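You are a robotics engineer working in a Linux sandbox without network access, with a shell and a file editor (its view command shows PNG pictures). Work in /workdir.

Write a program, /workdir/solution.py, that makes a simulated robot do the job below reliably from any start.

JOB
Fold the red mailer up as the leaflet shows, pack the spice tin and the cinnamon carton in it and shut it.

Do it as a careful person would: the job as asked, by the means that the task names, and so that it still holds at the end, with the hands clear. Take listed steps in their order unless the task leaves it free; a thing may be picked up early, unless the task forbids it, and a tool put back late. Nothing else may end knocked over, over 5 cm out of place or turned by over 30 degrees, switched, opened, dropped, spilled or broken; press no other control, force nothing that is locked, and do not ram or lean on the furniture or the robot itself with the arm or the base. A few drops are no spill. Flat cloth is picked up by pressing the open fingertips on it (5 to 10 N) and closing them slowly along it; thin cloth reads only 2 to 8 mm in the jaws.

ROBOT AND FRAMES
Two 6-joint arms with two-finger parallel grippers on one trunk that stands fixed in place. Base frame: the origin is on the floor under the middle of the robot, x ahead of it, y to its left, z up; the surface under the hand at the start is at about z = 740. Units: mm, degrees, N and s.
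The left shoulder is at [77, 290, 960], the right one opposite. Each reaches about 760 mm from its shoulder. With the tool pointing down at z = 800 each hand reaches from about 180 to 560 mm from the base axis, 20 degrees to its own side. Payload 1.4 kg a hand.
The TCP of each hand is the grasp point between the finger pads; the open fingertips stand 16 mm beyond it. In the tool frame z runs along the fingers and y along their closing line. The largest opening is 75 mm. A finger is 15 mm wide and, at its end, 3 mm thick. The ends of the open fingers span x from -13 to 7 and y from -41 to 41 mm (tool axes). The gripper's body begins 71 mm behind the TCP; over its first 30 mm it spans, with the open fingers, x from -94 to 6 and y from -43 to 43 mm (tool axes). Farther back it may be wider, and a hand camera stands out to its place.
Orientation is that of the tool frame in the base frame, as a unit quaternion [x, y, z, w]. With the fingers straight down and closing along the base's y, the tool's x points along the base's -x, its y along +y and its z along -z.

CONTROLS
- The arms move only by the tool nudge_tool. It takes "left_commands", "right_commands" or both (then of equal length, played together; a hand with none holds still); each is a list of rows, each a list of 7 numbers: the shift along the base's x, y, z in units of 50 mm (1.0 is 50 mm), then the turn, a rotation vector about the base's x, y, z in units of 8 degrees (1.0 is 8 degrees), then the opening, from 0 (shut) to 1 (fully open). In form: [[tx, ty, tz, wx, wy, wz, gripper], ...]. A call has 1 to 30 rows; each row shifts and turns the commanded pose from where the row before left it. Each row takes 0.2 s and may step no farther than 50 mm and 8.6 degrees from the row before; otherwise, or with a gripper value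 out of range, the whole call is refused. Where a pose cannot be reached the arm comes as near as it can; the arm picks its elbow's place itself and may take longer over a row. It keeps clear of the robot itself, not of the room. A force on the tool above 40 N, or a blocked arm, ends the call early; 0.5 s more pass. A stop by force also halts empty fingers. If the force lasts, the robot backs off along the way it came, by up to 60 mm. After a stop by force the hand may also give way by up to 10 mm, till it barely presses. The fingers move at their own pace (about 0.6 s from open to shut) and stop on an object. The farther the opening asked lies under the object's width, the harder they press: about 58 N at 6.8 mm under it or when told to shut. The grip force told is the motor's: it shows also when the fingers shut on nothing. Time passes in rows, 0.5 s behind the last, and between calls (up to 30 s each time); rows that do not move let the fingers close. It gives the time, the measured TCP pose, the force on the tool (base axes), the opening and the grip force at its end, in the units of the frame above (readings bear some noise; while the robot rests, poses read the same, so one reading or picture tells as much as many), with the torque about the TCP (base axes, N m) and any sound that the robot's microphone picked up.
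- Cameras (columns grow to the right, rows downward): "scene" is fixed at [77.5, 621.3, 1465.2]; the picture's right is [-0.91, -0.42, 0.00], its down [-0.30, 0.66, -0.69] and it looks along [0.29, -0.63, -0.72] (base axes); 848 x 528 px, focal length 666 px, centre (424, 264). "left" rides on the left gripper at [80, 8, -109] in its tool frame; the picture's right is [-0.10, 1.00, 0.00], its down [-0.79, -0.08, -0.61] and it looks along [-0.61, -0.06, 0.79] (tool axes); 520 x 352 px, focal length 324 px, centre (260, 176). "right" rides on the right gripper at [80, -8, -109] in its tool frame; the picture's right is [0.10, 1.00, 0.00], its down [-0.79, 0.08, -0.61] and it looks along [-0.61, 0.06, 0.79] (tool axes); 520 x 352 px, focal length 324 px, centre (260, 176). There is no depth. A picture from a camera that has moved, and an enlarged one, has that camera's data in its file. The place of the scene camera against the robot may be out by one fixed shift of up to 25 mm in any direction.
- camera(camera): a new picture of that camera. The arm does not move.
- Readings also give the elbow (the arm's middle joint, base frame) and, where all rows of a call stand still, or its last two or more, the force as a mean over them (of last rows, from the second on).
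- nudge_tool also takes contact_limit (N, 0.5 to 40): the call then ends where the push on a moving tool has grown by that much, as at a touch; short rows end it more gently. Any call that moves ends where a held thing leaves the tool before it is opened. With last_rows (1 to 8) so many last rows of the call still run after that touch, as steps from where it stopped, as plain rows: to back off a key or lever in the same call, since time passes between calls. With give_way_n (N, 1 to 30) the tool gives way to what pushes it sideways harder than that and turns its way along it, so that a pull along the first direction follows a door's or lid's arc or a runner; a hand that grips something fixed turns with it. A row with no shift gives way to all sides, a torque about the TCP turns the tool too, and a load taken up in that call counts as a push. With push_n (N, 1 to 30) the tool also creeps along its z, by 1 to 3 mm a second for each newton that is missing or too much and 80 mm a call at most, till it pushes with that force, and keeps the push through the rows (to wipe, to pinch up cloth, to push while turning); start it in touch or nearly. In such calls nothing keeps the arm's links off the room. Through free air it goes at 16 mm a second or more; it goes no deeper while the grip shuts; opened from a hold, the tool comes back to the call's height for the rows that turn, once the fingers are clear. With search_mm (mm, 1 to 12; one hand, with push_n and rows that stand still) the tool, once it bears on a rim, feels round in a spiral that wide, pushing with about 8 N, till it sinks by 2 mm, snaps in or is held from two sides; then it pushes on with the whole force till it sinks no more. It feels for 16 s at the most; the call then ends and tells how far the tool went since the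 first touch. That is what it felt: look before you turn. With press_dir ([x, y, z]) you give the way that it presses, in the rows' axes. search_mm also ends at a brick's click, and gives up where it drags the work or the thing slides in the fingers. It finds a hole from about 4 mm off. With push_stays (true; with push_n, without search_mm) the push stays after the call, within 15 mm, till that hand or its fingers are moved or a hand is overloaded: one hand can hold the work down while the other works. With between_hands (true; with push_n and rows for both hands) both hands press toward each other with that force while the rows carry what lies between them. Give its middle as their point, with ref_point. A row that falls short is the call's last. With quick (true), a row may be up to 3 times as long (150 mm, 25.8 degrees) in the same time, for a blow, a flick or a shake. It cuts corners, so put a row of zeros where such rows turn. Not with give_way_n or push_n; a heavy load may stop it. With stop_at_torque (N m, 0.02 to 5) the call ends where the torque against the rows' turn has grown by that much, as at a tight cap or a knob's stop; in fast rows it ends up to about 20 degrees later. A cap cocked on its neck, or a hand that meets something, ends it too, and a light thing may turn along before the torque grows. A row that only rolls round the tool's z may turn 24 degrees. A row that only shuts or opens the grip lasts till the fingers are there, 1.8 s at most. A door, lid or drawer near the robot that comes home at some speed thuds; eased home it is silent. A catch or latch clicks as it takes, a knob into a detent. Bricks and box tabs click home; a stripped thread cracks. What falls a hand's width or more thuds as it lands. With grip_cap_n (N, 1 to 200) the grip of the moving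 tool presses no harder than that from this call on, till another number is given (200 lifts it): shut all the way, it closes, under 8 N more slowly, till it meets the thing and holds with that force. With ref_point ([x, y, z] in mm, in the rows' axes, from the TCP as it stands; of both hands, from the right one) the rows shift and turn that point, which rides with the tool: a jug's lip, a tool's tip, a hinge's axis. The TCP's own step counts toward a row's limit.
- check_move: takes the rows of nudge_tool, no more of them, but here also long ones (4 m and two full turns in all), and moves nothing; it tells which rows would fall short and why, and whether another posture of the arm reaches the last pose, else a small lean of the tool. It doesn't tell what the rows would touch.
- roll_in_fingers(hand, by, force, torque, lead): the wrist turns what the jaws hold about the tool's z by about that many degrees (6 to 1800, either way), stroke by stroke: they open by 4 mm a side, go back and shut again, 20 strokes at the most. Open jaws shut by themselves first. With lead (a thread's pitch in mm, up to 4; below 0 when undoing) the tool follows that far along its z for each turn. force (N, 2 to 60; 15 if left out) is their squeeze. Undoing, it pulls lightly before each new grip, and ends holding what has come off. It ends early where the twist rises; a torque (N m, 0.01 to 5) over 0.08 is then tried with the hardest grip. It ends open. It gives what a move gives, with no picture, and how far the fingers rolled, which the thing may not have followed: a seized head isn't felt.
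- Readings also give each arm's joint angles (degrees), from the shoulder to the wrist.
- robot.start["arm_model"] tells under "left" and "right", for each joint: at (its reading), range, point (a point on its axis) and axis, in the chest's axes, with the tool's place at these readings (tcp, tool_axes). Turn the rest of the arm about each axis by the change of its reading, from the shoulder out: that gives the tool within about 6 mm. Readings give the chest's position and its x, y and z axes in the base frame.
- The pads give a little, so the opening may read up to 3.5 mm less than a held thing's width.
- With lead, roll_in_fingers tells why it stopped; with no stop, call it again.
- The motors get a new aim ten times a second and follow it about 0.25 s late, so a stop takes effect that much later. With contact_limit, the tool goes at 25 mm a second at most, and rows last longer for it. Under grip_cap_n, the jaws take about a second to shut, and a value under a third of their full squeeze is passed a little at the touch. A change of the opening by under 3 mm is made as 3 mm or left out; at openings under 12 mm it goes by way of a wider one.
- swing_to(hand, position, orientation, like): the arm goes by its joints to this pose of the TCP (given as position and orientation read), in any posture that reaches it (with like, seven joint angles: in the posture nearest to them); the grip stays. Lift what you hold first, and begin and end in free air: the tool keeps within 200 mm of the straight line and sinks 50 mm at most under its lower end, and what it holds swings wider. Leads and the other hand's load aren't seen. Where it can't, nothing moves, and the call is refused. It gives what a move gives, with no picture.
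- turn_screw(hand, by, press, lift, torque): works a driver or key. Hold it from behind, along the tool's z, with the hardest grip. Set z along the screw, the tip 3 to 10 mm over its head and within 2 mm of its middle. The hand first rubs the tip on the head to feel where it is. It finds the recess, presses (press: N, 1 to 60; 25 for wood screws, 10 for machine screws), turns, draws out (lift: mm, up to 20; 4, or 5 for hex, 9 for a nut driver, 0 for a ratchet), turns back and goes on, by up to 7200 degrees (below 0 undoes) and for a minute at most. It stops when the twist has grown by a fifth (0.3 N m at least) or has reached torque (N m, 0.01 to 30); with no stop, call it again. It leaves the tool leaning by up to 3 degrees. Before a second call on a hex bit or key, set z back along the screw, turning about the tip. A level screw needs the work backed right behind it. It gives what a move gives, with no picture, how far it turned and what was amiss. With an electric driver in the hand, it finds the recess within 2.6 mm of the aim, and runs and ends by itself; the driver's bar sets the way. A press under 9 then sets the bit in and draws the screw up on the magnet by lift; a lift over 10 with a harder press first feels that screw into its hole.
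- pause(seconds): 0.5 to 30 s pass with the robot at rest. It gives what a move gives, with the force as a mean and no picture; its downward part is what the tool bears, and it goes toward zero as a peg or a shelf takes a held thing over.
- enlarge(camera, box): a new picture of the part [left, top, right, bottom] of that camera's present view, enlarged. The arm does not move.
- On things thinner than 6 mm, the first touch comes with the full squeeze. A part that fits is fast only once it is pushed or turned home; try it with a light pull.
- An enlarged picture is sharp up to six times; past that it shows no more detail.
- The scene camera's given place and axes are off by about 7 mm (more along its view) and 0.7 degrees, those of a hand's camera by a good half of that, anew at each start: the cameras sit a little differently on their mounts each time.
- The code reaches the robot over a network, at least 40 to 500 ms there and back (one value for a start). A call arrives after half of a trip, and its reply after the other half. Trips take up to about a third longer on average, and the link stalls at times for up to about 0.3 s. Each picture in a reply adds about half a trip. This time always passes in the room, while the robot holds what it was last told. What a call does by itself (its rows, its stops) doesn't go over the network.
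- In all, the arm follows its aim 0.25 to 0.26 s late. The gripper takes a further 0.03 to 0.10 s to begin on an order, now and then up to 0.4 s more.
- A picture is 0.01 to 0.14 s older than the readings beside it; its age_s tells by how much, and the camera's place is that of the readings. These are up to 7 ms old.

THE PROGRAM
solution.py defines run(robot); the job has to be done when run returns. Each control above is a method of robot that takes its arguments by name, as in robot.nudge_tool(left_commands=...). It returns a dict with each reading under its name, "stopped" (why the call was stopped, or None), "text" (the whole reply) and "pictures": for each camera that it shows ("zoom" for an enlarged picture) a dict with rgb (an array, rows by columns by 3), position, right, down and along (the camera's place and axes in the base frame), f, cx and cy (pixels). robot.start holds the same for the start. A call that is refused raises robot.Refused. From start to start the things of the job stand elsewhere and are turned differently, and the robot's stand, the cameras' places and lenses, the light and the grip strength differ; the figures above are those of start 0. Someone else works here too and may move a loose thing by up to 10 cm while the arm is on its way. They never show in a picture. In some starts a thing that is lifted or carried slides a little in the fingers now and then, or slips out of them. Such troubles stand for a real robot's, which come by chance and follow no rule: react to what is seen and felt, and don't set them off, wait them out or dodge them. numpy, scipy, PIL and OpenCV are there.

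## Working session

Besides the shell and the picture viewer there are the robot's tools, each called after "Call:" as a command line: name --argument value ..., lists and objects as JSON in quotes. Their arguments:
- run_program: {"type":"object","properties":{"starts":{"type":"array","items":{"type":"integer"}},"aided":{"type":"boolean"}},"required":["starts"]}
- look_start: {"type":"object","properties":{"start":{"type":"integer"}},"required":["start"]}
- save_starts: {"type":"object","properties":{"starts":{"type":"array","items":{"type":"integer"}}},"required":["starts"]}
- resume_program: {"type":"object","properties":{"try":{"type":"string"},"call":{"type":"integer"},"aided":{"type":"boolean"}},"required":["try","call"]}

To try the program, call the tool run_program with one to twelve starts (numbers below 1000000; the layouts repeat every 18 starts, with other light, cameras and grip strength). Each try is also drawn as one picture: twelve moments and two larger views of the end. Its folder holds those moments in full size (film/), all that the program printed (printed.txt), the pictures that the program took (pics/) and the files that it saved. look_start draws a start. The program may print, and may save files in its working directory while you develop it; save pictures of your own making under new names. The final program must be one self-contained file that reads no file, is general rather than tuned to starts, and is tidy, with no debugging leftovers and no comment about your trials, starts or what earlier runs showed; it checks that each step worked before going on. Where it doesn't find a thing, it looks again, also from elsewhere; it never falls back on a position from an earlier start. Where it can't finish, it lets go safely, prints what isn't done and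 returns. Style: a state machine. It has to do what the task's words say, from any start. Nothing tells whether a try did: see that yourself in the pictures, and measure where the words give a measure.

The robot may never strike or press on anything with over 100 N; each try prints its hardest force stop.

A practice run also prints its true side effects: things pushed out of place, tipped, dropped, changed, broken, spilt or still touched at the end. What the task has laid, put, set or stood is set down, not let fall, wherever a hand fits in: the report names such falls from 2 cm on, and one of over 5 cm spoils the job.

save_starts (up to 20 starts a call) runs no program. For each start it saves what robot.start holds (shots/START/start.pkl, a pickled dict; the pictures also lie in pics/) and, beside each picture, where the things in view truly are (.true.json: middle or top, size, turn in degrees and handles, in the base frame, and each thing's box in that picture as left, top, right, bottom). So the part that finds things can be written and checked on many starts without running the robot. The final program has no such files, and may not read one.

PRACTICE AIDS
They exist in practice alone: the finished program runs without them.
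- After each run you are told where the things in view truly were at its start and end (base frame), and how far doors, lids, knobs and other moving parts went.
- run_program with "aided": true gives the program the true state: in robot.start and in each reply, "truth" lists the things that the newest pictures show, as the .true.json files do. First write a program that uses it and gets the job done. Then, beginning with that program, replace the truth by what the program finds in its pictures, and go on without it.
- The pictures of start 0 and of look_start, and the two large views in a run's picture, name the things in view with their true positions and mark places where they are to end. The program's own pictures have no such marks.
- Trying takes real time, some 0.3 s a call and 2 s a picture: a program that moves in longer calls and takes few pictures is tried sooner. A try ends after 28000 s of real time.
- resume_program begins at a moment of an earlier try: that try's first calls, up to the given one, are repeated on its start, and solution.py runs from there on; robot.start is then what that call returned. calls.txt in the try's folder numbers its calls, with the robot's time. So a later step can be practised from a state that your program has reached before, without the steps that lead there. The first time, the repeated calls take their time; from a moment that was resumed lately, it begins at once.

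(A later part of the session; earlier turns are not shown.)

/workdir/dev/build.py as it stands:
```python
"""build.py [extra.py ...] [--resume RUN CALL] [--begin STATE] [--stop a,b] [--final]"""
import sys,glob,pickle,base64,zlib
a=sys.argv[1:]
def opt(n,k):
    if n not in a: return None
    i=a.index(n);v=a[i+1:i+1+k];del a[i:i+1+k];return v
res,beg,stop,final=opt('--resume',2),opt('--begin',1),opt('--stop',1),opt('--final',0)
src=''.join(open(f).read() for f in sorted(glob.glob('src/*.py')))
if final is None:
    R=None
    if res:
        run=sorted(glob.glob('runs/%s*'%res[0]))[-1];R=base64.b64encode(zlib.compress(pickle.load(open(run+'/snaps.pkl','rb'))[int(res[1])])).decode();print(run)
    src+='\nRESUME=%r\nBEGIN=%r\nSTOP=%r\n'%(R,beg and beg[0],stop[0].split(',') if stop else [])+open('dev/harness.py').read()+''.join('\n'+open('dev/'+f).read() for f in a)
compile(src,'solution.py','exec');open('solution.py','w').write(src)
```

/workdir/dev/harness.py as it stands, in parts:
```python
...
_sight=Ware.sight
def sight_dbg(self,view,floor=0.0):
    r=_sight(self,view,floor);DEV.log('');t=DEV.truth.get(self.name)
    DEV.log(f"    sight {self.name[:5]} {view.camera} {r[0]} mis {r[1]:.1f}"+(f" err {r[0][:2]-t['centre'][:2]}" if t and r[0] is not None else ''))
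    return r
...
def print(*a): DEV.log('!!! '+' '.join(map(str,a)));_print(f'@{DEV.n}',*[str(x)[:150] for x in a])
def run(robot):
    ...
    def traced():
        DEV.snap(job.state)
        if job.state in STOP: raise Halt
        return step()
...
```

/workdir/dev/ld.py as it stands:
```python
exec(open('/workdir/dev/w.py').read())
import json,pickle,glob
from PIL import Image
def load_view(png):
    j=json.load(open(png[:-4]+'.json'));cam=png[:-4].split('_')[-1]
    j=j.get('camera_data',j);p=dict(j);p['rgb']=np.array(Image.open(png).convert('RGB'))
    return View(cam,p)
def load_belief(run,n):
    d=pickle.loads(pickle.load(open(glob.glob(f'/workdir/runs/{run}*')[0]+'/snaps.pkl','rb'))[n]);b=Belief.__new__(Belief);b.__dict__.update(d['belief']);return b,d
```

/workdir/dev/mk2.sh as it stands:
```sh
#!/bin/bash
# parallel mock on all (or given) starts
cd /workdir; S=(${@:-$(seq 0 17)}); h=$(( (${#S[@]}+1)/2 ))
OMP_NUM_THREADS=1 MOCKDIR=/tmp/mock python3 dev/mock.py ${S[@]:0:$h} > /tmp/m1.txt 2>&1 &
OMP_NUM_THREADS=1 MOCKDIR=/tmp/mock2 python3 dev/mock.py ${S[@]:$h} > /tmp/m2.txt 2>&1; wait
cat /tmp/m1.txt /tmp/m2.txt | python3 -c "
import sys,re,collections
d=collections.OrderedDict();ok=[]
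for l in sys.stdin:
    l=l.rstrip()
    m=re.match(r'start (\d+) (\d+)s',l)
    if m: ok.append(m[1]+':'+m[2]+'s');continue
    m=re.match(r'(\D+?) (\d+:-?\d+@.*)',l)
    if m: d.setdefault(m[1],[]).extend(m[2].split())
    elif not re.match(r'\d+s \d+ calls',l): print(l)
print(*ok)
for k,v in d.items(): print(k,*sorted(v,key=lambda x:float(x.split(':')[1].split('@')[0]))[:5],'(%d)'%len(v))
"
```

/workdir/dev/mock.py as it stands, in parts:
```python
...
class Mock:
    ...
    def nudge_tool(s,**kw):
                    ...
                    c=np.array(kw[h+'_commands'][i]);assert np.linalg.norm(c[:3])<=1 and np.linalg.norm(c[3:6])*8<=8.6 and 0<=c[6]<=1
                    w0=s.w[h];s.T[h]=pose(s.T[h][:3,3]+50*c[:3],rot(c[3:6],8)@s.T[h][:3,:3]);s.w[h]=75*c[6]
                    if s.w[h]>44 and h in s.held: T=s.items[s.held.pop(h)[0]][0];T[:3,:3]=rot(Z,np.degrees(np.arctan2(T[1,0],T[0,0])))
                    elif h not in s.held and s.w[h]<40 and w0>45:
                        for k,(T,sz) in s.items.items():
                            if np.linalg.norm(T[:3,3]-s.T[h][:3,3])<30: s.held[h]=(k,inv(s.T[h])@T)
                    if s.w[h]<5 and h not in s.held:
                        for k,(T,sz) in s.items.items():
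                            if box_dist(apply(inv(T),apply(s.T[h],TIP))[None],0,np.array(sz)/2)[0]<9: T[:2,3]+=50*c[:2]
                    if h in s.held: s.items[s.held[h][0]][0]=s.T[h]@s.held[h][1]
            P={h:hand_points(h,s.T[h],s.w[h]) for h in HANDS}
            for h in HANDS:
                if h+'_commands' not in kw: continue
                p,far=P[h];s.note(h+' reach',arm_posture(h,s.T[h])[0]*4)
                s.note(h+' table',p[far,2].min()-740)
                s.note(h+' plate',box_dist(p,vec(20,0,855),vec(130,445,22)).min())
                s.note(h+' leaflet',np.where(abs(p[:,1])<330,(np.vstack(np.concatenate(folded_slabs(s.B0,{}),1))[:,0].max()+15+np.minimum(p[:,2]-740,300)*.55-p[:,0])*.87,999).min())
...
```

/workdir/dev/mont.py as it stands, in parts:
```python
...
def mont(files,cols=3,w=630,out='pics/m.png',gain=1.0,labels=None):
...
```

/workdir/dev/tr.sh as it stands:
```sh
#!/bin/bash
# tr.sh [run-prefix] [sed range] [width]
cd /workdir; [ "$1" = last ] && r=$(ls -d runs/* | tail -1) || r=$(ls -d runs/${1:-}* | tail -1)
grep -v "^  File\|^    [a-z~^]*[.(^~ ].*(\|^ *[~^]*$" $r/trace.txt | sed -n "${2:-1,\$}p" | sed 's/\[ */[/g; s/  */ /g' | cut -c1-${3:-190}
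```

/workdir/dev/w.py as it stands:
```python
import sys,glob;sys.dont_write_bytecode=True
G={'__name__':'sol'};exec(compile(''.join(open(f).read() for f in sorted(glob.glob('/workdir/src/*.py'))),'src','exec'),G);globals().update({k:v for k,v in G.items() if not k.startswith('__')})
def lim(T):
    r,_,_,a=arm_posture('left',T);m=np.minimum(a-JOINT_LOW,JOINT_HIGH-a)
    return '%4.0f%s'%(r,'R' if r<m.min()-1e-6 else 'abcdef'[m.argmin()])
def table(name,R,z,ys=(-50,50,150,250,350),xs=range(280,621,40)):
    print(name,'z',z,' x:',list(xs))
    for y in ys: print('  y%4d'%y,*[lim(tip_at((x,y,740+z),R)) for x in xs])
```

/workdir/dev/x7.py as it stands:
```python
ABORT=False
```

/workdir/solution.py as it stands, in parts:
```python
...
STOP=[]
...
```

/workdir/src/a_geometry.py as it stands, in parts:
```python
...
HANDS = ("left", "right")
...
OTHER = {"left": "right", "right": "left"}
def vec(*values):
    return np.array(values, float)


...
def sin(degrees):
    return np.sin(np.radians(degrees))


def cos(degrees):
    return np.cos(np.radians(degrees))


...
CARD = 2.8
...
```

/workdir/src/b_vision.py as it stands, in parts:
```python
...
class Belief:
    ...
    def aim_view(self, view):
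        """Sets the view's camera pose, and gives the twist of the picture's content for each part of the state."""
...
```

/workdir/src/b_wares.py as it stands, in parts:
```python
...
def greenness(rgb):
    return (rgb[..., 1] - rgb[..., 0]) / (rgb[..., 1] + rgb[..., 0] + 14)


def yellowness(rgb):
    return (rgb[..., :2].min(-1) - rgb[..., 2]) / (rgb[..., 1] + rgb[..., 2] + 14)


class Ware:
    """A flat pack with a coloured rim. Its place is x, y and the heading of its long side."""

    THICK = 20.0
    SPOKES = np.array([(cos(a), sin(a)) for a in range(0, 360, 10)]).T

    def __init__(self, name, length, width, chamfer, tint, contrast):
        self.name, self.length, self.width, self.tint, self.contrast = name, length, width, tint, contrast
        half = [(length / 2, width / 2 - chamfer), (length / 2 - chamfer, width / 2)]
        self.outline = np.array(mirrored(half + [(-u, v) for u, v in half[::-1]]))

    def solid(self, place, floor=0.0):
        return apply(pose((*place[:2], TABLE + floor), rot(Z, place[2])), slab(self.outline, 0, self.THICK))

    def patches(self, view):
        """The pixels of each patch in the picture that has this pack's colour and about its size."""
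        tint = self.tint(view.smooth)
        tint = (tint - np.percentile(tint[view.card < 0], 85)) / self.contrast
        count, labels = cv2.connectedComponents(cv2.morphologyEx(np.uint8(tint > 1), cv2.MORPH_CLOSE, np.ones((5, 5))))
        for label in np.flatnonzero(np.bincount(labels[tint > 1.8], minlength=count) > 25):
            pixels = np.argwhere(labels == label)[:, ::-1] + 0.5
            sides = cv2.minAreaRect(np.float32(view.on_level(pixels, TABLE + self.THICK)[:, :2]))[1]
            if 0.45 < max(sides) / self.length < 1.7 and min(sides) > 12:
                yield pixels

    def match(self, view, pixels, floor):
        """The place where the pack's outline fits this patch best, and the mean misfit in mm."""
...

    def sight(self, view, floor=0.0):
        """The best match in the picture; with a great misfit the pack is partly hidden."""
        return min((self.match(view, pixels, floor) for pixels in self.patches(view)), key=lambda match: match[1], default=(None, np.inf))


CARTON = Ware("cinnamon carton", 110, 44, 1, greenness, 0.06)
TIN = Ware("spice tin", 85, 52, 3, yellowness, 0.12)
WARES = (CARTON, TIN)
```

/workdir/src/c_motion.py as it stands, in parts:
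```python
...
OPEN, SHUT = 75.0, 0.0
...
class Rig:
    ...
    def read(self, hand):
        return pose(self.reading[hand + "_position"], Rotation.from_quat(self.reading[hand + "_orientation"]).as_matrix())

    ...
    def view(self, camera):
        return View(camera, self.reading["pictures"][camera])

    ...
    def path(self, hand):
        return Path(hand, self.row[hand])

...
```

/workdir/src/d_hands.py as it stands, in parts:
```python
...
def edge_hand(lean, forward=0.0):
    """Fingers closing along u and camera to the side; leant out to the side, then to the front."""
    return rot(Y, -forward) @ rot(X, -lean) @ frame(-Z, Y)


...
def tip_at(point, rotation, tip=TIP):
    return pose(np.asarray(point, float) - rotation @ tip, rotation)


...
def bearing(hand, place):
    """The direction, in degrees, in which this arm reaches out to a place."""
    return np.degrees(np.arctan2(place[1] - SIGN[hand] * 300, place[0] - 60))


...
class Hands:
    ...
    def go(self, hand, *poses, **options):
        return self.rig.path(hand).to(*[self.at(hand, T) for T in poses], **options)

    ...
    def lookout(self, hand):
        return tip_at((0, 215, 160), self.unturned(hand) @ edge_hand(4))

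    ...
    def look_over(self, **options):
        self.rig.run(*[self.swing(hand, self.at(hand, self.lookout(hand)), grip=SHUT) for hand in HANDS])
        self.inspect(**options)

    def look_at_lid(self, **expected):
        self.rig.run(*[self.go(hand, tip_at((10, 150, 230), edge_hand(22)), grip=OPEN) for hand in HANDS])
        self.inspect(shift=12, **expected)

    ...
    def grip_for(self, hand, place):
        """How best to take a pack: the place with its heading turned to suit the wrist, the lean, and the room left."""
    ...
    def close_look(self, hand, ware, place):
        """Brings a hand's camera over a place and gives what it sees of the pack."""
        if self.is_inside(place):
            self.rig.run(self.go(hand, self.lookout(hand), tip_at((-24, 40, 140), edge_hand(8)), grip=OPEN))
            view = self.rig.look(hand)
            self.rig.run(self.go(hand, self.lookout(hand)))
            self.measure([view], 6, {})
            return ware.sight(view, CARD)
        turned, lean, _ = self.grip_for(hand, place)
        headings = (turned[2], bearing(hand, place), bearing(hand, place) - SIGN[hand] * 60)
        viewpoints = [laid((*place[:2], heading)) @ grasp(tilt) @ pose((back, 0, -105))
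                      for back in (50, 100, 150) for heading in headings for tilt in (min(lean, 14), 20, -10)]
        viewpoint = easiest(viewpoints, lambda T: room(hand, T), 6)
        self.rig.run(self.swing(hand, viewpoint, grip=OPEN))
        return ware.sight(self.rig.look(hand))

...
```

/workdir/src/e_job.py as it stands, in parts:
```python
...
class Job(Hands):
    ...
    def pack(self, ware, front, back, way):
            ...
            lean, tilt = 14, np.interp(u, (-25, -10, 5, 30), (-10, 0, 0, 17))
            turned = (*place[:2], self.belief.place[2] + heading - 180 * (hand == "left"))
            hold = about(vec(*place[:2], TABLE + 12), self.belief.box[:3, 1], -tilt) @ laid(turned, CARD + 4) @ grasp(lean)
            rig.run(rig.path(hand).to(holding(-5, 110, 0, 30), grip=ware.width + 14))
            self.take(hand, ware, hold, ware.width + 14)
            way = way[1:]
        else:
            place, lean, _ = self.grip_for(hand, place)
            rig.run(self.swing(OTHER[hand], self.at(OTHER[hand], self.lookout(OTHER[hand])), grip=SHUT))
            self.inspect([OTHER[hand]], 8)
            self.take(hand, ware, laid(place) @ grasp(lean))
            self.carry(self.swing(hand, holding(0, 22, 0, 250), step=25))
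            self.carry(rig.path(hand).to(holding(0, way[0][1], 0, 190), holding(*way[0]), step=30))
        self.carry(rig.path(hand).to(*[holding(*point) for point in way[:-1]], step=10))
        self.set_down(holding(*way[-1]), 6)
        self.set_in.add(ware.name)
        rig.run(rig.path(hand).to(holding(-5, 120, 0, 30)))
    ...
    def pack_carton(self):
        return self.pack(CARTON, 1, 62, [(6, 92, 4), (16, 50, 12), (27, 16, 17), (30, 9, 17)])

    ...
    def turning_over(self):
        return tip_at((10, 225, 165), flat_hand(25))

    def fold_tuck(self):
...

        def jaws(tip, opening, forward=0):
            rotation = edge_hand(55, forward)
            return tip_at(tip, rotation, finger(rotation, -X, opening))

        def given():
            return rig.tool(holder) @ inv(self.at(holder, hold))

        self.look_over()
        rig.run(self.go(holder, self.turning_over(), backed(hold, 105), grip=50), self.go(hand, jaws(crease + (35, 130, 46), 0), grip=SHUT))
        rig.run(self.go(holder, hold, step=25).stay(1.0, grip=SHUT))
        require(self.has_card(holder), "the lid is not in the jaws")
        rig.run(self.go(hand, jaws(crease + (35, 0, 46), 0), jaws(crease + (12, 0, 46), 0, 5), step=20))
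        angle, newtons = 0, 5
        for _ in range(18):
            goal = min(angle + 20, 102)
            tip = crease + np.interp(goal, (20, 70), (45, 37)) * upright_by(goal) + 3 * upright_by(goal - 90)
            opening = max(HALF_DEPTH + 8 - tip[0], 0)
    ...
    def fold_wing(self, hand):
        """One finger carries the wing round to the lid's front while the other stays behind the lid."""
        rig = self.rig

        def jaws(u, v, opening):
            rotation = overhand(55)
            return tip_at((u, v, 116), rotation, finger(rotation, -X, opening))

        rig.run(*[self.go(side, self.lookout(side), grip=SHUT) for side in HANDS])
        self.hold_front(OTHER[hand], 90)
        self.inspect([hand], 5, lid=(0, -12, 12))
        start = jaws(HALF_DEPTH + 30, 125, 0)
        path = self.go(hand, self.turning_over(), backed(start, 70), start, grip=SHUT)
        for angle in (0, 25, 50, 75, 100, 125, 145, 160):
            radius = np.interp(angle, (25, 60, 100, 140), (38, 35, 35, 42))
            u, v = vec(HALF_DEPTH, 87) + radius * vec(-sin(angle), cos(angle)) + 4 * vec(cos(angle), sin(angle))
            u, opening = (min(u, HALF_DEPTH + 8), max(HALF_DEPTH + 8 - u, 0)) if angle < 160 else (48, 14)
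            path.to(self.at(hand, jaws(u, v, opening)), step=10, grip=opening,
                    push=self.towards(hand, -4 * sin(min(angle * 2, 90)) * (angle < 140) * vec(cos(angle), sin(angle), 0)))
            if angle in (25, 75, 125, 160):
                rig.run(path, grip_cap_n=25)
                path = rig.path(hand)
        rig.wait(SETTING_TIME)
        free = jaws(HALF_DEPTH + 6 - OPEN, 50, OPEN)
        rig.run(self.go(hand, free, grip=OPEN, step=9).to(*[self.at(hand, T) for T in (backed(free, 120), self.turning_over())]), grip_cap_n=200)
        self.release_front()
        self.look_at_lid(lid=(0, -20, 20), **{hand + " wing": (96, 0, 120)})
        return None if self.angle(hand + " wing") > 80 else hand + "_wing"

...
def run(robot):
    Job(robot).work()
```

View /workdir/pics/m.png

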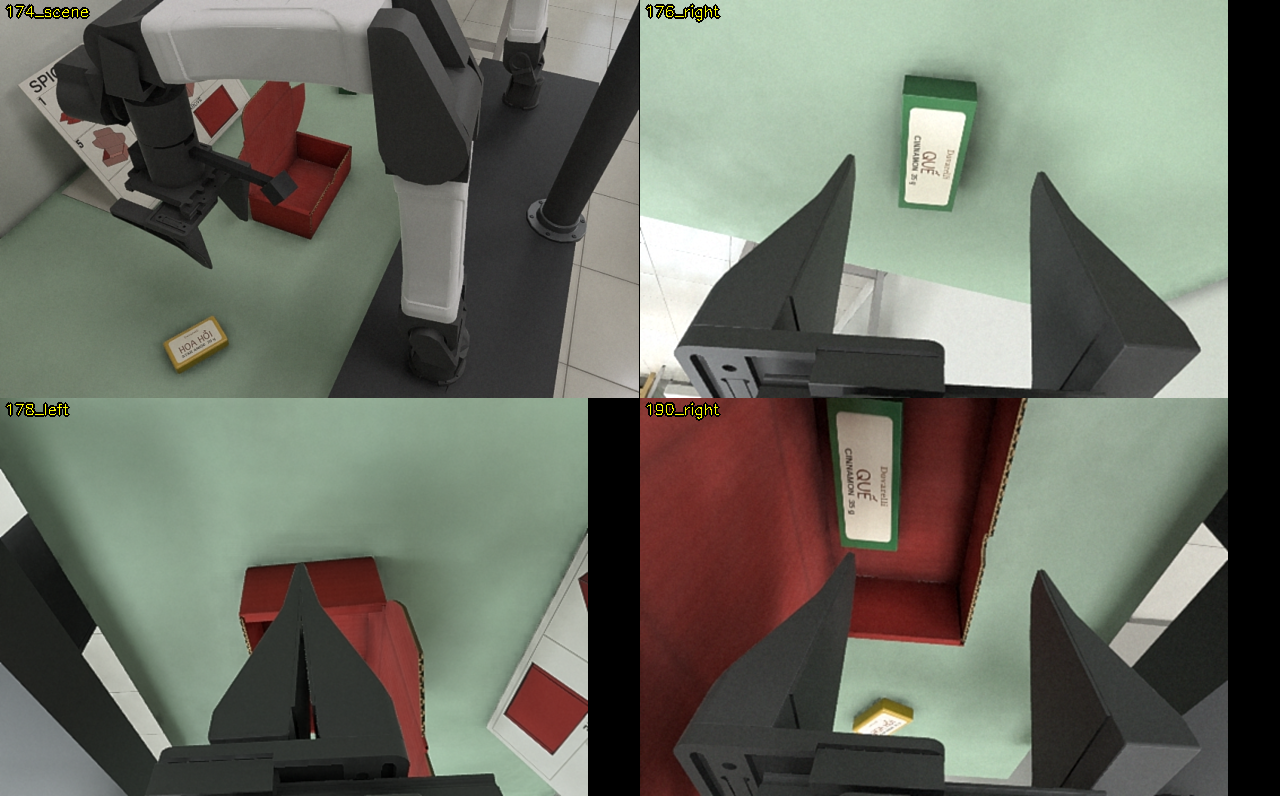

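```bash
cd /workdir; python3 - <<'E'
p='src/d_hands.py';s=open(p).read()
def rep(a,b):
    global s
    assert s.count(a)==1,(s.count(a),a);s=s.replace(a,b)
rep("tip_at((-24, 40, 140), edge_hand(8))","tip_at((-10, 52, 145), edge_hand(1, 7))")
open(p,'w').write(s)
p='src/e_job.py';s=open(p).read()
rep("[(6, 92, 4), (16, 50, 12), (27, 16, 17), (30, 9, 17)]","[(6, 92, 5), (19, 50, 14), (33, 18, 19), (35, 10, 19)]")
rep("self.lookout(OTHER[hand])), grip=SHUT))","self.lookout(OTHER[hand])), grip=OPEN))")
rep("""        self.look_over()
        rig.run(self.go(holder, self.turning_over()""","""        self.look_at_lid(lid=(0, -20, 20))
        rig.run(self.go(holder, self.turning_over()""")
rep("self.go(side, self.lookout(side), grip=SHUT) for side in HANDS])","self.go(side, self.lookout(side), grip=OPEN) for side in HANDS])")
open(p,'w').write(s)
p='dev/harness.py';s=open(p).read()
rep("if job.state in STOP: raise Halt","if job.state in STOP or job.visits[job.state]>MAXV: raise Halt")
s+="MAXV=3\n"
open(p,'w').write(s)
E
python3 dev/build.py && time dev/mk2.sh 0 12 | grep -v "centre\|_back\|_front";  python3 dev/build.py --resume 047 131 --begin pack_carton
```

```text
start 0 @236 Could not pack the spice tin: the spice tin is nowhere to be seen
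@303 Could not pack the spice tin: the spice tin is nowhere to be seen
again {'pack_tin': 4}
start 12 @163 Could not pack the cinnamon carton: the cinnamon carton is out of reach
@183 Could not pack the cinnamon carton: the cinnamon carton is out of reach
@202 Could not pack the cinnamon carton: the cinnamon carton is out of reach
again {'prise_wing': 2, 'pack_carton': 4}

prise_wing/prise left reach 0:7@28 (1)
pack_carton/pack/fetch/find/close_look right lid 0:0@160 12:3@152 (2)
pack_carton/pack left lid 0:10@149 (1)
pack_carton/pack right lid 0:1@159 (1)
pack_carton/pack/set_down right lid 0:0@158 (1)
pack_tin/pack left lid 0:0@172 (1)
pack_tin/pack/set_down left lid 0:0@174 (1)
pack_tin/pack/fetch/find/close_look left lid 0:0@282 (1)
pack_tin/pack/fetch/find/close_look right lid 0:0@195 (1)
recover/find_mailer/overview left reach 0:11@306 (1)
runs/047_start0
real	0m30.131s
user	0m54.513s
sys	0m2.807s
```

```bash
cd /workdir; sed -n '/--- pack_tin/,$p' /tmp/mock/trace.txt | head -26 | cut -c1-110; python3 - <<'E'
exec(open('/workdir/dev/w.py').read())
H=Hands.__new__(Hands)
for d in (0,15,30,45,60): 
    p=vec(651,-188,174);way=-vec(cos(bearing('right',p)),sin(bearing('right',p)),0);print(d,H.grip_for('right',p+d*way))
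E
```

```text
--- pack_tin @162
163 367.9 close_look l:[-30 306  96] lag[ 1 -1 -1] F[0 0 0] w75 <heard:click> 
164 368.3 camera left <heard:click> 
    sight spice left [393.2 368.8  59. ] mis 1.3
165 369.2 pack r:[  -2 -215  161] lag[ 2  0 -1] F[0 0 0] w75 <heard:click> 
166 369.6 camera right <heard:click> 
    fit 1.00/200 [384.9  -1.    0.1] f=90 b=89 l=5 lfe=90 lbe=90 lo=90 lt=90 li=90 rfe=90 rbe=90 ro=90 rt=90 r
167 371.7 take l:[  5 369   2] lag[4 1 4] F[0 0 0] w75 <heard:click> 
168 373.8 take l:[  5 369   2] lag[4 1 4] F[0 0 0] w51 <heard:click> 
169 375.1 take l:[ 13 370  32] lag[-3 -1 -4] F[0 0 0] w51 <heard:click> 
170 380.0 pack l:[  0 248  27] lag[0 2 1] F[0 0 0] w51 <heard:click> 
171 382.9 pack l:[-12   8  99] lag[0 0 2] F[0 0 0] w51 <heard:click> 
172 385.8 pack l:[-24  11  15] lag[ 1 -3  5] F[0 0 0] w51 <heard:click> 
173 387.3 set_down l:[-23  11   8] lag[ 2 -3  5] F[0 0 0] w51 <heard:click> 
174 390.2 set_down l:[-6 25 85] lag[-3  0 -5] F[0 0 0] w57 <heard:click> 
175 391.3 pack l:[ -6  30 128] lag[ 1  0 -2] F[0 0 0] w57 <heard:click> 
--- pack_tin @175
176 393.8 close_look l:[-10  52 144] lag[0 0 1] F[0 0 0] w75 <heard:click> 
177 394.2 camera left <heard:click> 
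178 395.7 close_look l:[ -2 216 161] lag[ 2 -1 -1] F[0 0 0] w75 <heard:click> 
    fit 1.00/117 [384.4  -1.5  -0. ] f=90 b=89 l=5 lfe=90 lbe=90 lo=90 lt=90 li=90 rfe=90 rbe=90 ro=90 rt=90 r
    sight spice left [383.5  24.2 176.6] mis 21.0
179 397.4 close_look l:[-10  52 144] lag[0 0 1] F[0 0 0] w75 <heard:click> 
180 397.8 camera left <heard:click> 
181 399.3 close_look l:[ -2 216 161] lag[ 2 -1 -1] F[0 0 0] w75 <heard:click> 
    fit 1.00/117 [384.1  -1.4  -0.1] f=90 b=89 l=5 lfe=90 lbe=90 lo=90 lt=90 li=90 rfe=90 rbe=90 ro=90 rt=90 r
0 (array([ 651., -188.,  354.]), 30, np.float64(1.0696995734264476))
15 (array([ 636.26230873, -190.79292965,  354.        ]), 30, np.float64(8.472551548126773))
30 (array([ 621.52461746, -193.5858593 ,  354.        ]), 30, np.float64(15.869299640562502))
45 (array([ 606.78692619, -196.37878895,  354.        ]), 30, np.float64(23.25935434851823))
60 (array([ 592.04923492, -199.17171859,  354.        ]), 22, np.float64(13.37484089271453))
```

```bash
cd /workdir; sed -i 's/apply(inv(T),apply(s.T\[h\],TIP))/apply(inv(T),apply(g.belief.true_tool(h,s.T[h]),TIP))/' dev/mock.py; echo "MAXV=2" > dev/x7.py; python3 dev/build.py x7.py --resume 047 131 --begin pack_carton
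```

```text
runs/047_start0
```

Call:
resume_program --try "047_start0" --call 131 --aided true

```text
start 0: the program ran to its end; ended at 513 s after 113 calls; force stops 0; side effects: none; picture: runs/061_start0/film.png
truly, at the start (base frame, mm): red mailer middle [329.0, -13.0, 741.0], turned -80.0 degrees; spice tin middle [394.0, 370.0, 750.0], turned -121.0 degrees; red mailer inside top [333.0, -12.0, 743.0], turned -80.0 degrees; cinnamon carton middle [460.0, -387.0, 750.0], turned -71.0 degrees; red mailer left outer wall middle [307.0, 116.0, 741.0], turned to -0.0 degrees (shut 90.0, open 0.0); red mailer left wall top middle [301.0, 152.0, 741.0], turned to 0.0 degrees (shut 90.0, open 0.0); red mailer left inner wall middle [295.0, 186.0, 741.0], turned to 0.0 degrees (shut 90.0, open 0.0); red mailer left back ear middle [398.0, 122.0, 741.0], turned to 0.0 degrees (shut 90.0, open 0.0); red mailer left front ear middle [220.0, 92.0, 741.0], turned to -0.0 degrees (shut 90.0, open 0.0); red mailer right outer wall middle [351.0, -142.0, 741.0], turned to -0.0 degrees (shut 90.0, open 0.0); red mailer right front ear middle [260.0, -148.0, 741.0], turned to -0.0 degrees (shut 90.0, open 0.0); red mailer right wall top middle [357.0, -177.0, 741.0], turned to 0.0 degrees (shut 90.0, open 0.0); red mailer right inner wall middle [363.0, -212.0, 741.0], turned to 0.0 degrees (shut 90.0, open 0.0); red mailer front wall middle [239.0, -28.0, 741.0], turned to 0.0 degrees (shut 90.0, open 0.0); red mailer back wall middle [420.0, 2.0, 741.0], turned to -0.0 degrees (shut 90.0, open 0.0); red mailer right back ear middle [438.0, -117.0, 741.0], turned to 0.0 degrees (shut 90.0, open 0.0)
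truly, at the end (base frame, mm): red mailer middle [390.0, 13.0, 741.0], turned -88.0 degrees; spice tin middle [394.0, 370.0, 750.0], turned -121.0 degrees; red mailer inside top [394.0, 13.0, 743.0], turned -88.0 degrees; cinnamon carton middle [419.0, 0.0, 753.0], turned 91.0 degrees; red mailer left lid wing middle [447.0, 126.0, 865.0], turned to 3.0 degrees (shut 90.0, open 0.0); red mailer tuck flap middle [456.0, 15.0, 950.0], turned to -0.0 degrees (shut 90.0, open 0.0); red mailer right lid wing middle [457.0, -96.0, 864.0], turned to 0.9 degrees (shut 90.0, open 0.0); red mailer left wall top middle [386.0, 108.0, 807.0], turned to 82.7 degrees (shut 90.0, open 0.0); red mailer right wall top middle [394.0, -82.0, 807.0], turned to 81.5 degrees (shut 90.0, open 0.0); red mailer lid middle [453.0, 15.0, 864.0], turned to -1.4 degrees (shut 90.0, open 0.0); red mailer left outer wall middle [386.0, 111.0, 774.0], turned to 89.6 degrees (shut 90.0, open 0.0); red mailer left inner wall middle [387.0, 104.0, 775.0], turned to 96.6 degrees (shut 90.0, open 0.0); red mailer right outer wall middle [395.0, -86.0, 774.0], turned to 89.6 degrees (shut 90.0, open 0.0); red mailer right inner wall middle [394.0, -79.0, 776.0], turned to 97.8 degrees (shut 90.0, open 0.0); red mailer front wall middle [331.0, 10.0, 774.0], turned to 89.2 degrees (shut 90.0, open 0.0); red mailer back wall middle [450.0, 15.0, 774.0], turned to 89.2 degrees (shut 90.0, open 0.0)
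truly, parts that move: red mailer left outer wall turns from 90 (shut) to 0 (open) degrees: -0 at the start, -0 to 89.6 on the way, 89.6 at the end; red mailer left wall top turns from 90 (shut) to 0 (open) degrees: 0 at the start, 0 to 82.7 on the way, 82.7 at the end; red mailer left inner wall turns from 90 (shut) to 0 (open) degrees: 0 at the start, 0 to 96.6 on the way, 96.6 at the end; red mailer left back ear turns from 90 (shut) to 0 (open) degrees: 0 at the start, 0 to 89.5 on the way, 89.5 at the end; red mailer left front ear turns from 90 (shut) to 0 (open) degrees: -0 at the start, -0 to 89.5 on the way, 89.5 at the end; red mailer right outer wall turns from 90 (shut) to 0 (open) degrees: -0 at the start, -0 to 89.6 on the way, 89.6 at the end; red mailer right front ear turns from 90 (shut) to 0 (open) degrees: -0 at the start, -0 to 89.5 on the way, 89.5 at the end; red mailer right wall top turns from 90 (shut) to 0 (open) degrees: 0 at the start, 0 to 81.5 on the way, 81.5 at the end
@236 Could not pack the cinnamon carton: the cinnamon carton is nowhere to be seen
again {'pack_carton': 3}
```

```bash
cd /workdir; dev/tr.sh last '12,200p' 165 | grep -v " camera " | sed 's/ lfe=90 lbe=90//; s/ lo=90 lt=90 li=90 rfe=90 rbe=90//; s/ ro=90 rt=90 ri=90//' | head -60
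```

```text
sed: -e expression #1, char 8: extra characters after command
```

```bash
cd /workdir; cat > dev/tr.sh <<'E'
#!/bin/bash
# tr.sh [run-prefix] [sed range] [width]
cd /workdir; [ "$1" = last ] && r=$(ls -d runs/* | tail -1) || r=$(ls -d runs/${1:-}* | tail -1)
grep -v "^  File\|^    [a-z~^]*[.(^~ ].*(\|^ *[~^]*$\| camera [lrs][a-z]* $" $r/trace.txt | sed -n "${2:-1,\$}p" | sed 's/\[ */[/g; s/  */ /g; s/ [lr]\(fe\|be\|o\|t\|i\)=90//g; s/ 741 / /; s/^\([0-9]*\) [0-9.]* /\1 /; s/^ \([0-9][0-9]*\) [0-9.]* /\1 /' | cut -c1-${3:-190}
E
dev/tr.sh last 11,26 150;  python3 -c "
import sys,glob;sys.path.insert(0,'dev');sys.dont_write_bytecode=True
from mont import mont
f=sorted(glob.glob('runs/061_start0/pics/*.png'));f=[x for x in f if '/000' not in x]
mont([f[i] for i in (6,7)],2,600,gain=1.0)"
```

```text
141 take r:[57 -401 1] lag[1 -1 5] F[-1 0 1] w43 [390 12 1 t0] carton[463 -386 750 -70 0]
142 take r:[59 -402 23] lag[0 -1 5] F[4 0 -4] w43 [390 12 1 t0] carton[464 -386 772 -70 1]
143 pack r:[-1 -251 24] lag[1 1 4] F[5 0 -3] w43 [390 12 1 t0] carton[396 -240 773 91 1]
144 pack r:[6 -10 96] lag[-1 2 2] F[-5 -5 -1] w43 [390 12 1 t0] carton[393 1 843 92 5]in[3 -11 103]
145 pack r:[31 -10 21] lag[0 2 2] F[0 -1 2] w43 [390 12 1 t0] carton[418 1 767 92 19]in[28 -11 27]
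146 set_down r:[30 -11 13] lag[3 3 3] F[-2 -3 5] w43 [390 12 1 t0] carton[416 0 760 92 19]in[26 -12 20]
147 set_down r:[13 -26 76] lag[-2 1 4] F[2 1 -2] w49 [390 12 1 t0] carton[418 -1 753 91 0]in[28 -13 13]
148 pack r:[-4 -28 123] lag[-1 -2 3] F[-6 -4 -1] w49 [390 12 1 t0] 
--- pack_carton @148
149 close_look r:[-11 -54 146] lag[1 2 -1] F[-6 -6 -1] w75 [389 11 2 t0] 
151 close_look r:[-2 -219 158] lag[2 4 2] F[4 2 0] w75 [389 11 2 t0] 
 fit 1.00/102 [395.3 4.4 1.7] f=91 b=89 lw=3
 sight cinna right [418. -0.4 87.9] mis 6.4 err [-0. 1.6]
152 close_look r:[-11 -51 144] lag[1 -1 1] F[-5 -5 -2] w75 [389 11 2 t0] 
154 close_look r:[1 -215 153] lag[-1 0 7] F[2 1 0] w75 [389 11 2 t0] 
 fit 0.94/99 [396. 4.5 1.7] f=91 b=89 lw=3
```

View /workdir/pics/m.png

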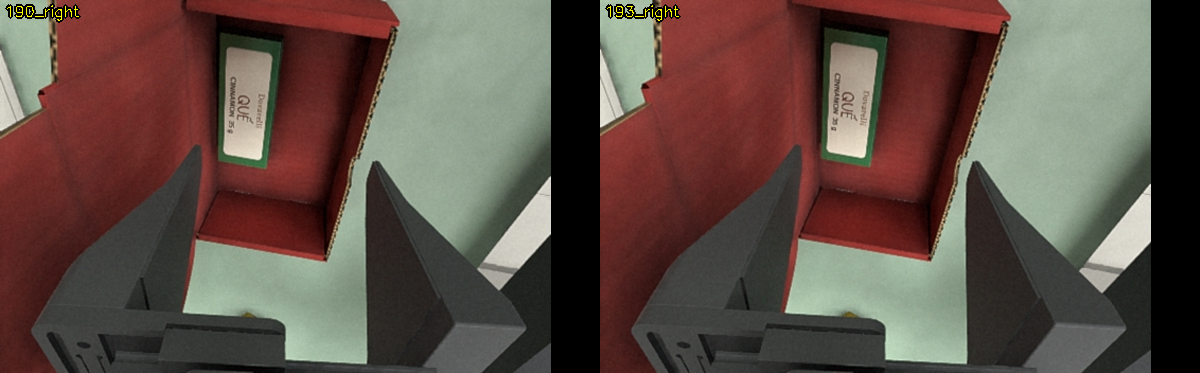

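```bash
cd /workdir; cat > /tmp/c.py <<'E'
exec(open('/workdir/dev/ld.py').read())
np.set_printoptions(precision=2,suppress=True,linewidth=220)
v=load_view('runs/061_start0/pics/190_right.png')
for y in (30,36,80,153):
    print(y,v.smooth[y,200:272:4].astype(int).tolist())
    print(greenness(v.smooth[y,200:272:4]),yellowness(v.smooth[y,200:272:4]))
print(np.percentile(greenness(v.smooth)[v.card<0],85),np.percentile(yellowness(v.smooth)[v.card<0],85))
g=np.clip(128+500*greenness(v.smooth),0,255);yl=np.clip(500*yellowness(v.smooth),0,255)
cv2.imwrite('pics/m.png',np.hstack([g,yl]).astype(np.uint8))
E
python3 /tmp/c.py
```

```text
30 [[35, 14, 13], [8, 2, 1], [12, 11, 6], [9, 8, 3], [6, 4, 2], [4, 1, 1], [6, 2, 2], [3, 1, 1], [4, 1, 1], [7, 2, 2], [6, 1, 1], [9, 3, 2], [11, 3, 1], [18, 5, 4], [21, 6, 6], [25, 6, 6], [31, 9, 8], [41, 14, 12]]
[-0.34 -0.25 -0.02 -0.05 -0.1  -0.14 -0.17 -0.13 -0.17 -0.22 -0.24 -0.22 -0.26 -0.34 -0.35 -0.4  -0.39 -0.4 ] [ 0.01  0.03  0.16  0.18  0.11  0.05  0.02  0.   -0.   -0.02  0.03  0.08  0.11  0.05  0.01  0.01  0.03  0.04]
36 [[33, 11, 9], [11, 4, 3], [32, 32, 19], [34, 39, 22], [33, 39, 22], [30, 39, 21], [31, 39, 22], [35, 42, 25], [37, 45, 28], [37, 45, 32], [37, 44, 32], [24, 30, 21], [15, 20, 12], [10, 13, 7], [6, 6, 3], [8, 8, 5], [7, 7, 3], [31, 14, 11]]
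[-0.38 -0.23  0.01  0.06  0.07  0.11  0.09  0.08  0.08  0.08  0.08  0.09  0.08  0.07  0.02 -0.01 -0.03 -0.28] [0.04 0.04 0.18 0.16 0.13 0.13 0.13 0.12 0.1  0.06 0.05 0.04 0.07 0.1  0.13 0.09 0.17 0.07]
80 [[49, 19, 18], [19, 6, 5], [41, 54, 33], [89, 89, 69], [150, 136, 122], [99, 86, 75], [160, 145, 130], [161, 145, 129], [162, 147, 131], [165, 150, 135], [167, 154, 138], [170, 157, 141], [170, 156, 141], [171, 161, 146], [46, 72, 47], [47, 65, 46], [43, 18, 13], [60, 21, 19]]
[-0.36 -0.33  0.12 -0.   -0.05 -0.07 -0.05 -0.05 -0.04 -0.04 -0.04 -0.04 -0.04 -0.03  0.2   0.14 -0.33 -0.4 ] [ 0.03  0.04  0.08  0.11  0.05  0.06  0.05  0.05  0.06  0.05  0.05  0.05  0.05  0.05 -0.01  0.01  0.1   0.05]
153 [[98, 41, 39], [79, 35, 33], [80, 45, 37], [82, 59, 44], [88, 78, 55], [81, 88, 60], [74, 100, 64], [66, 104, 65], [60, 109, 65], [58, 108, 65], [58, 109, 66], [58, 109, 65], [58, 110, 68], [95, 79, 58], [131, 55, 51], [138, 58, 52], [142, 57, 53], [140, 56, 50]]
[-0.37 -0.34 -0.25 -0.14 -0.05  0.04  0.14  0.2   0.26  0.28  0.28  0.28  0.29 -0.09 -0.38 -0.38 -0.4  -0.4 ] [ 0.03  0.03  0.09  0.13  0.16  0.13  0.05  0.01 -0.03 -0.04 -0.04 -0.04 -0.05  0.14  0.03  0.04  0.03  0.05]
0.06334021 0.024345048
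```

View /workdir/pics/m.png

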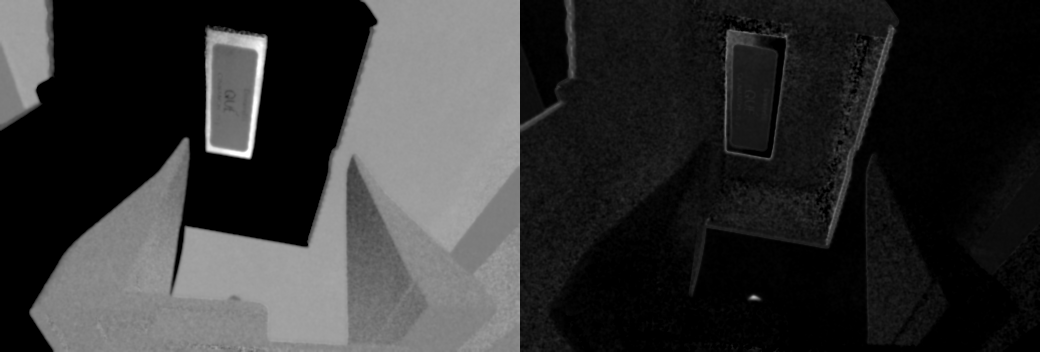

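```bash
cd /workdir; python3 - <<'E'
p='src/b_wares.py';s=open(p).read()
def rep(a,b):
    global s
    assert s.count(a)==1,(s.count(a),a);s=s.replace(a,b)
rep('''    """A flat pack with a coloured rim. Its place is x, y and the heading of its long side."""''','''    """A flat pack with a coloured rim. Its place is x, y and the heading of its long side.

    The levels tell how far its tint lies above the table's, everywhere and at its best: on the table, and in the mailer.
    """''')
rep('''tint, contrast):
        self.name, self.length, self.width, self.tint, self.contrast = name, length, width, tint, contrast''','''tint, levels):
        self.name, self.length, self.width, self.tint, self.levels = name, length, width, tint, levels''')
rep("def patches(self, view):","def patches(self, view, inside):")
rep('''        tint = self.tint(view.smooth)
        tint = (tint - np.percentile(tint[view.card < 0], 85)) / self.contrast
''','''        tint, (weak, strong) = self.tint(view.smooth), self.levels[inside]
        tint = tint - np.percentile(tint[view.card < 0], 85)
''')
rep("np.uint8(tint > 1)","np.uint8(tint > weak)")
rep("labels[tint > 1.8]","labels[tint > strong]")
rep("def sight(self, view, floor=0.0):","def sight(self, view, inside=False):")
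rep('''        return min((self.match(view, pixels, floor) for pixels in self.patches(view)), key=lambda match: match[1], default=(None, np.inf))''','''        matches = [self.match(view, pixels, CARD * inside) for pixels in self.patches(view, inside)]
        return min(matches, key=lambda match: match[1], default=(None, np.inf))''')
rep("greenness, 0.06)","greenness, ((0.06, 0.11), (-0.13, 0.07)))")
rep("yellowness, 0.12)","yellowness, ((0.12, 0.22), (0.24, 0.32)))")
open(p,'w').write(s)
p='src/d_hands.py';s=open(p).read()
rep("ware.sight(view, CARD)","ware.sight(view, inside=True)")
open(p,'w').write(s)
p='dev/harness.py';s=open(p).read()
rep("def sight_dbg(self,view,floor=0.0):\n    r=_sight(self,view,floor)","def sight_dbg(self,view,inside=False):\n    r=_sight(self,view,inside)")
open(p,'w').write(s)
E
cat > /tmp/c.py <<'E'
exec(open('/workdir/dev/ld.py').read())
b,d=load_belief('061',148)
for f in('190','193','196'):
    v=load_view(f'runs/061_start0/pics/{f}_right.png');b.aim_view(v);print(CARTON.sight(v,True),TIN.sight(v,True))
E
python3 /tmp/c.py; python3 dev/build.py && dev/mk2.sh 0 12 | grep -v "centre\|_back\|_front";python3 dev/build.py x7.py --resume 061 148
```

```text
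(array([422.80682915,  -3.87021022,  91.43886262]), np.float64(0.8809243979832617)) (None, inf)
(array([423.10351378,  -3.46212777,  91.49004075]), np.float64(1.1226298124321832)) (None, inf)
start 0 @258 The mailer is folded, packed and shut.
start 12 @269 The mailer is folded, packed and shut.
again {'prise_wing': 2}

prise_wing/prise left reach 0:7@28 (1)
pack_carton/pack/fetch/find/close_look right lid 0:0@160 12:0@170 (2)
pack_carton/pack left lid 0:10@149 12:11@157 (2)
pack_carton/pack right lid 12:0@167 0:1@159 (2)
pack_carton/pack/set_down right lid 0:0@158 12:0@166 (2)
pack_tin/pack left lid 0:0@175 12:0@183 (2)
pack_tin/pack/set_down left lid 0:0@174 12:0@182 (2)
pack_tin/pack/fetch/find/close_look left lid 0:0@176 12:0@184 (2)
fold_tuck left lid 0:0@185 12:0@197 (2)
fold_tuck right lid 12:2@197 0:3@185 (2)
right_wing/fold_wing right lid 12:0@208 0:1@200 (2)
right_wing/fold_wing/look_at_lid left lid 0:3@207 12:4@215 (2)
left_wing/fold_wing left lid 0:1@220 12:1@223 (2)
left_wing/fold_wing/look_at_lid right lid 12:2@230 0:3@222 (2)
lower_lid left lid 0:0@232 12:0@237 (2)
tuck_in right lid 12:4@256 0:7@244 (2)
tuck_in left lid 0:0@240 12:0@252 (2)
press_lid left lid 0:0@253 12:0@266 (2)
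runs/061_start0Traceback (most recent call last):
  File "/tmp/c.py", line 4, in <module>
    v=load_view(f'runs/061_start0/pics/{f}_right.png');b.aim_view(v);print(CARTON.sight(v,True),TIN.sight(v,True))
  File "<string>", line 5, in load_view
FileNotFoundError: [Errno 2] No such file or directory: 'runs/061_start0/pics/196_right.json'
```

Call:
resume_program --try "061_start0" --call 148 --aided true

```text
start 0: the program ran to its end; ended at 429 s after 29 calls; force stops 0; side effects: none; picture: runs/062_start0/film.png
truly, at the start (base frame, mm): red mailer middle [329.0, -13.0, 741.0], turned -80.0 degrees; spice tin middle [394.0, 370.0, 750.0], turned -121.0 degrees; red mailer inside top [333.0, -12.0, 743.0], turned -80.0 degrees; cinnamon carton middle [460.0, -387.0, 750.0], turned -71.0 degrees; red mailer left outer wall middle [307.0, 116.0, 741.0], turned to -0.0 degrees (shut 90.0, open 0.0); red mailer left wall top middle [301.0, 152.0, 741.0], turned to 0.0 degrees (shut 90.0, open 0.0); red mailer left inner wall middle [295.0, 186.0, 741.0], turned to 0.0 degrees (shut 90.0, open 0.0); red mailer left back ear middle [398.0, 122.0, 741.0], turned to 0.0 degrees (shut 90.0, open 0.0); red mailer left front ear middle [220.0, 92.0, 741.0], turned to -0.0 degrees (shut 90.0, open 0.0); red mailer right outer wall middle [351.0, -142.0, 741.0], turned to -0.0 degrees (shut 90.0, open 0.0); red mailer right front ear middle [260.0, -148.0, 741.0], turned to -0.0 degrees (shut 90.0, open 0.0); red mailer right wall top middle [357.0, -177.0, 741.0], turned to 0.0 degrees (shut 90.0, open 0.0); red mailer right inner wall middle [363.0, -212.0, 741.0], turned to 0.0 degrees (shut 90.0, open 0.0); red mailer front wall middle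 [239.0, -28.0, 741.0], turned to 0.0 degrees (shut 90.0, open 0.0); red mailer back wall middle [420.0, 2.0, 741.0], turned to -0.0 degrees (shut 90.0, open 0.0); red mailer right back ear middle [438.0, -117.0, 741.0], turned to 0.0 degrees (shut 90.0, open 0.0)
truly, at the end (base frame, mm): red mailer middle [396.0, 11.0, 741.0], turned -84.0 degrees; spice tin middle [375.0, -3.0, 764.0], turned 99.0 degrees; red mailer inside top [400.0, 11.0, 743.0], turned -84.0 degrees; cinnamon carton middle [417.0, 7.0, 753.0], turned 99.0 degrees; red mailer left lid wing middle [444.0, 128.0, 865.0], turned to 3.1 degrees (shut 90.0, open 0.0); red mailer tuck flap middle [461.0, 18.0, 950.0], turned to -1.4 degrees (shut 90.0, open 0.0); red mailer right lid wing middle [469.0, -93.0, 864.0], turned to 0.9 degrees (shut 90.0, open 0.0); red mailer left wall top middle [386.0, 105.0, 807.0], turned to 82.7 degrees (shut 90.0, open 0.0); red mailer right wall top middle [406.0, -84.0, 807.0], turned to 81.5 degrees (shut 90.0, open 0.0); red mailer lid middle [458.0, 17.0, 864.0], turned to -0.5 degrees (shut 90.0, open 0.0); red mailer left outer wall middle [385.0, 109.0, 774.0], turned to 89.6 degrees (shut 90.0, open 0.0); red mailer left inner wall middle [386.0, 101.0, 775.0], turned to 96.6 degrees (shut 90.0, open 0.0); red mailer right inner wall middle [406.0, -80.0, 776.0], turned to 97.8 degrees (shut 90.0, open 0.0); red mailer right outer wall middle [407.0, -87.0, 774.0], turned to 89.6 degrees (shut 90.0, open 0.0); red mailer right back ear middle [439.0, -80.0, 773.0], turned to 89.5 degrees (shut 90.0, open 0.0); red mailer front wall middle [337.0, 4.0, 774.0], turned to 89.3 degrees (shut 90.0, open 0.0)
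truly, parts that move: red mailer left outer wall turns from 90 (shut) to 0 (open) degrees: -0 at the start, -0 to 89.6 on the way, 89.6 at the end; red mailer left wall top turns from 90 (shut) to 0 (open) degrees: 0 at the start, 0 to 82.7 on the way, 82.7 at the end; red mailer left inner wall turns from 90 (shut) to 0 (open) degrees: 0 at the start, 0 to 96.6 on the way, 96.6 at the end; red mailer left back ear turns from 90 (shut) to 0 (open) degrees: 0 at the start, 0 to 89.5 on the way, 89.5 at the end; red mailer left front ear turns from 90 (shut) to 0 (open) degrees: -0 at the start, -0 to 89.5 on the way, 89.5 at the end; red mailer right outer wall turns from 90 (shut) to 0 (open) degrees: -0 at the start, -0 to 89.6 on the way, 89.6 at the end; red mailer right front ear turns from 90 (shut) to 0 (open) degrees: -0 at the start, -0 to -0 on the way, -0 at the end; red mailer right wall top turns from 90 (shut) to 0 (open) degrees: 0 at the start, 0 to 81.5 on the way, 81.5 at the end
@169 Could not pack the spice tin: the right hand falls short: row 3 (row 3: the arm would meet the other arm; short by 30.0 mm and 1.0 degrees)
again {'pack_tin': 3}
```

```bash
cd /workdir; dev/tr.sh last '1,$' 150 | grep -v "fold_wing\|fold_tuck [lr]"
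```

```text
--- pack_carton @148
149 close_look r:[-10 -54 146] lag[0 2 -1] F[-5 -6 -1] w75 [389 11 2 t0] BW=89 carton[418 -2 753 91 0]in[29 -14 13] FW=89 LBE=90 LFE=90 LIW=97 LLW=3 L
151 close_look r:[-1 -219 158] lag[1 4 2] F[3 1 -1] w75 [389 11 2 t0] 
 fit 1.00/98 [395.5 4. 1.6] f=91 b=89 lw=3
 sight cinna right [423. -6.9 91.5] mis 1.3 err [5. -4.9]
--- pack_tin @151
152 overview l:[-58 326 245] lag[0 2 -1] F[0 0 0] w75 r:[-75 -331 241] lag[-2 -1 3] F[0 0 -2] w75 [389 11 2 t0] 
 sight spice left [396.3 369.6 59.3] mis 1.8 err [2.3 -0.4]
 sight spice right None mis inf
 sight spice scene [402.2 358.9 59.3] mis 1.2 err [8.2 -11.1]
156 close_look l:[-23 292 96] lag[0 0 0] F[1 1 1] w75 [389 11 2 t0] 
 sight spice left [395.6 368.3 59.1] mis 1.8 err [1.6 -1.7]
158 pack r:[1 -215 157] lag[-1 0 3] F[-4 -1 1] w75 [389 11 2 t0] 
 fit 1.00/158 [391.5 5.6 1.4] f=91 b=89 lw=3
160 take l:[10 362 4] lag[4 1 2] F[1 0 2] w75 [389 11 2 t0] 
161 take l:[10 361 4] lag[3 1 2] F[0 0 1] w52 [389 11 2 t0] tin[391 372 750 -121 0]
162 take l:[10 362 26] lag[3 1 2] F[0 0 -2] w52 [389 11 2 t0] tin[392 372 772 -121 0]
163 pack l:[-1 250 28] lag[1 0 0] F[-2 2 0] w52 [389 11 2 t0] tin[381 256 774 92 0]
164 pack l:[-13 5 99] lag[1 3 2] F[-5 6 -1] w52 [389 11 2 t0] tin[376 11 843 91 0]in[-13 0 103]
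165 pack l:[16 -24 55] lag[-43 32 -35] F[1 0 6] w52 <the left forearm leant on something, up to 10 N:> [390 11 750 2 t8] carton[420 -2 757 91 8]in[30 
166 set_down l:[-2 -11 27] lag[-24 19 -14] F[2 -3 8] w52 <the left forearm leant on something, up to 10 N:> [389 11 2 t0] BW=87 carton[417 -2 753 91 0
167 set_down l:[-15 24 77] lag[1 1 3] F[-1 -1 -2] w58 [396 11 743 6 t2] carton[417 7 754 99 2]in[20 -6 14] lid=-4 tin[376 -3 766 99 25]in[-21 -12 26]
168 pack l:[-6 28 125] lag[1 2 1] F[3 -2 0] w58 [396 11 6 t0] BW=89 carton[417 7 753 99 0]in[20 -6 13] lid=-0 tin[375 -3 764 99 26]in[-22 -12 24]
--- pack_tin @168
169 close_look r:[-2 -162 151] lag[-3 28 1] F[-3 -2 -1] w75 <right hand out of reach, approached as far as the arm can:row 3 (row 3: the arm would mee
!!! Could not pack the spice tin: the right hand falls short: row 3 (row 3: the arm would meet the other arm; short by 30.0 mm and 1.0 degrees)
170 let_go l:[-7 28 125] lag[0 0 0] F[2 -1 0] w70 [396 11 6 t0] 
171 let_go l:[-7 47 247] lag[1 -2 -4] F[-5 4 -2] w70 [396 11 6 t0] 
172 let_go r:[-2 -162 151] lag[0 0 0] F[-4 -2 -1] w75 [396 11 6 t0] 
173 let_go r:[-2 -166 241] lag[-2 0 0] F[-2 -1 -2] w75 [396 11 6 t0] 
174 overview l:[-50 137 246] lag[0 -1 -2] F[3 -2 1] w75 r:[-55 -146 243] lag[-2 2 1] F[5 2 3] w75 [396 11 6 t0] 
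 fit 0.91/197 [404. 9.7 6.2] f=91 b=89 lw=3
 fit 0.99/159 [402.6 5.6 6.1] f=91 b=89 lw=3
 fit 1.00/215 [402.1 5.4 6.1] f=91 b=89 lw=3
--- pack_tin @177
--- end
```

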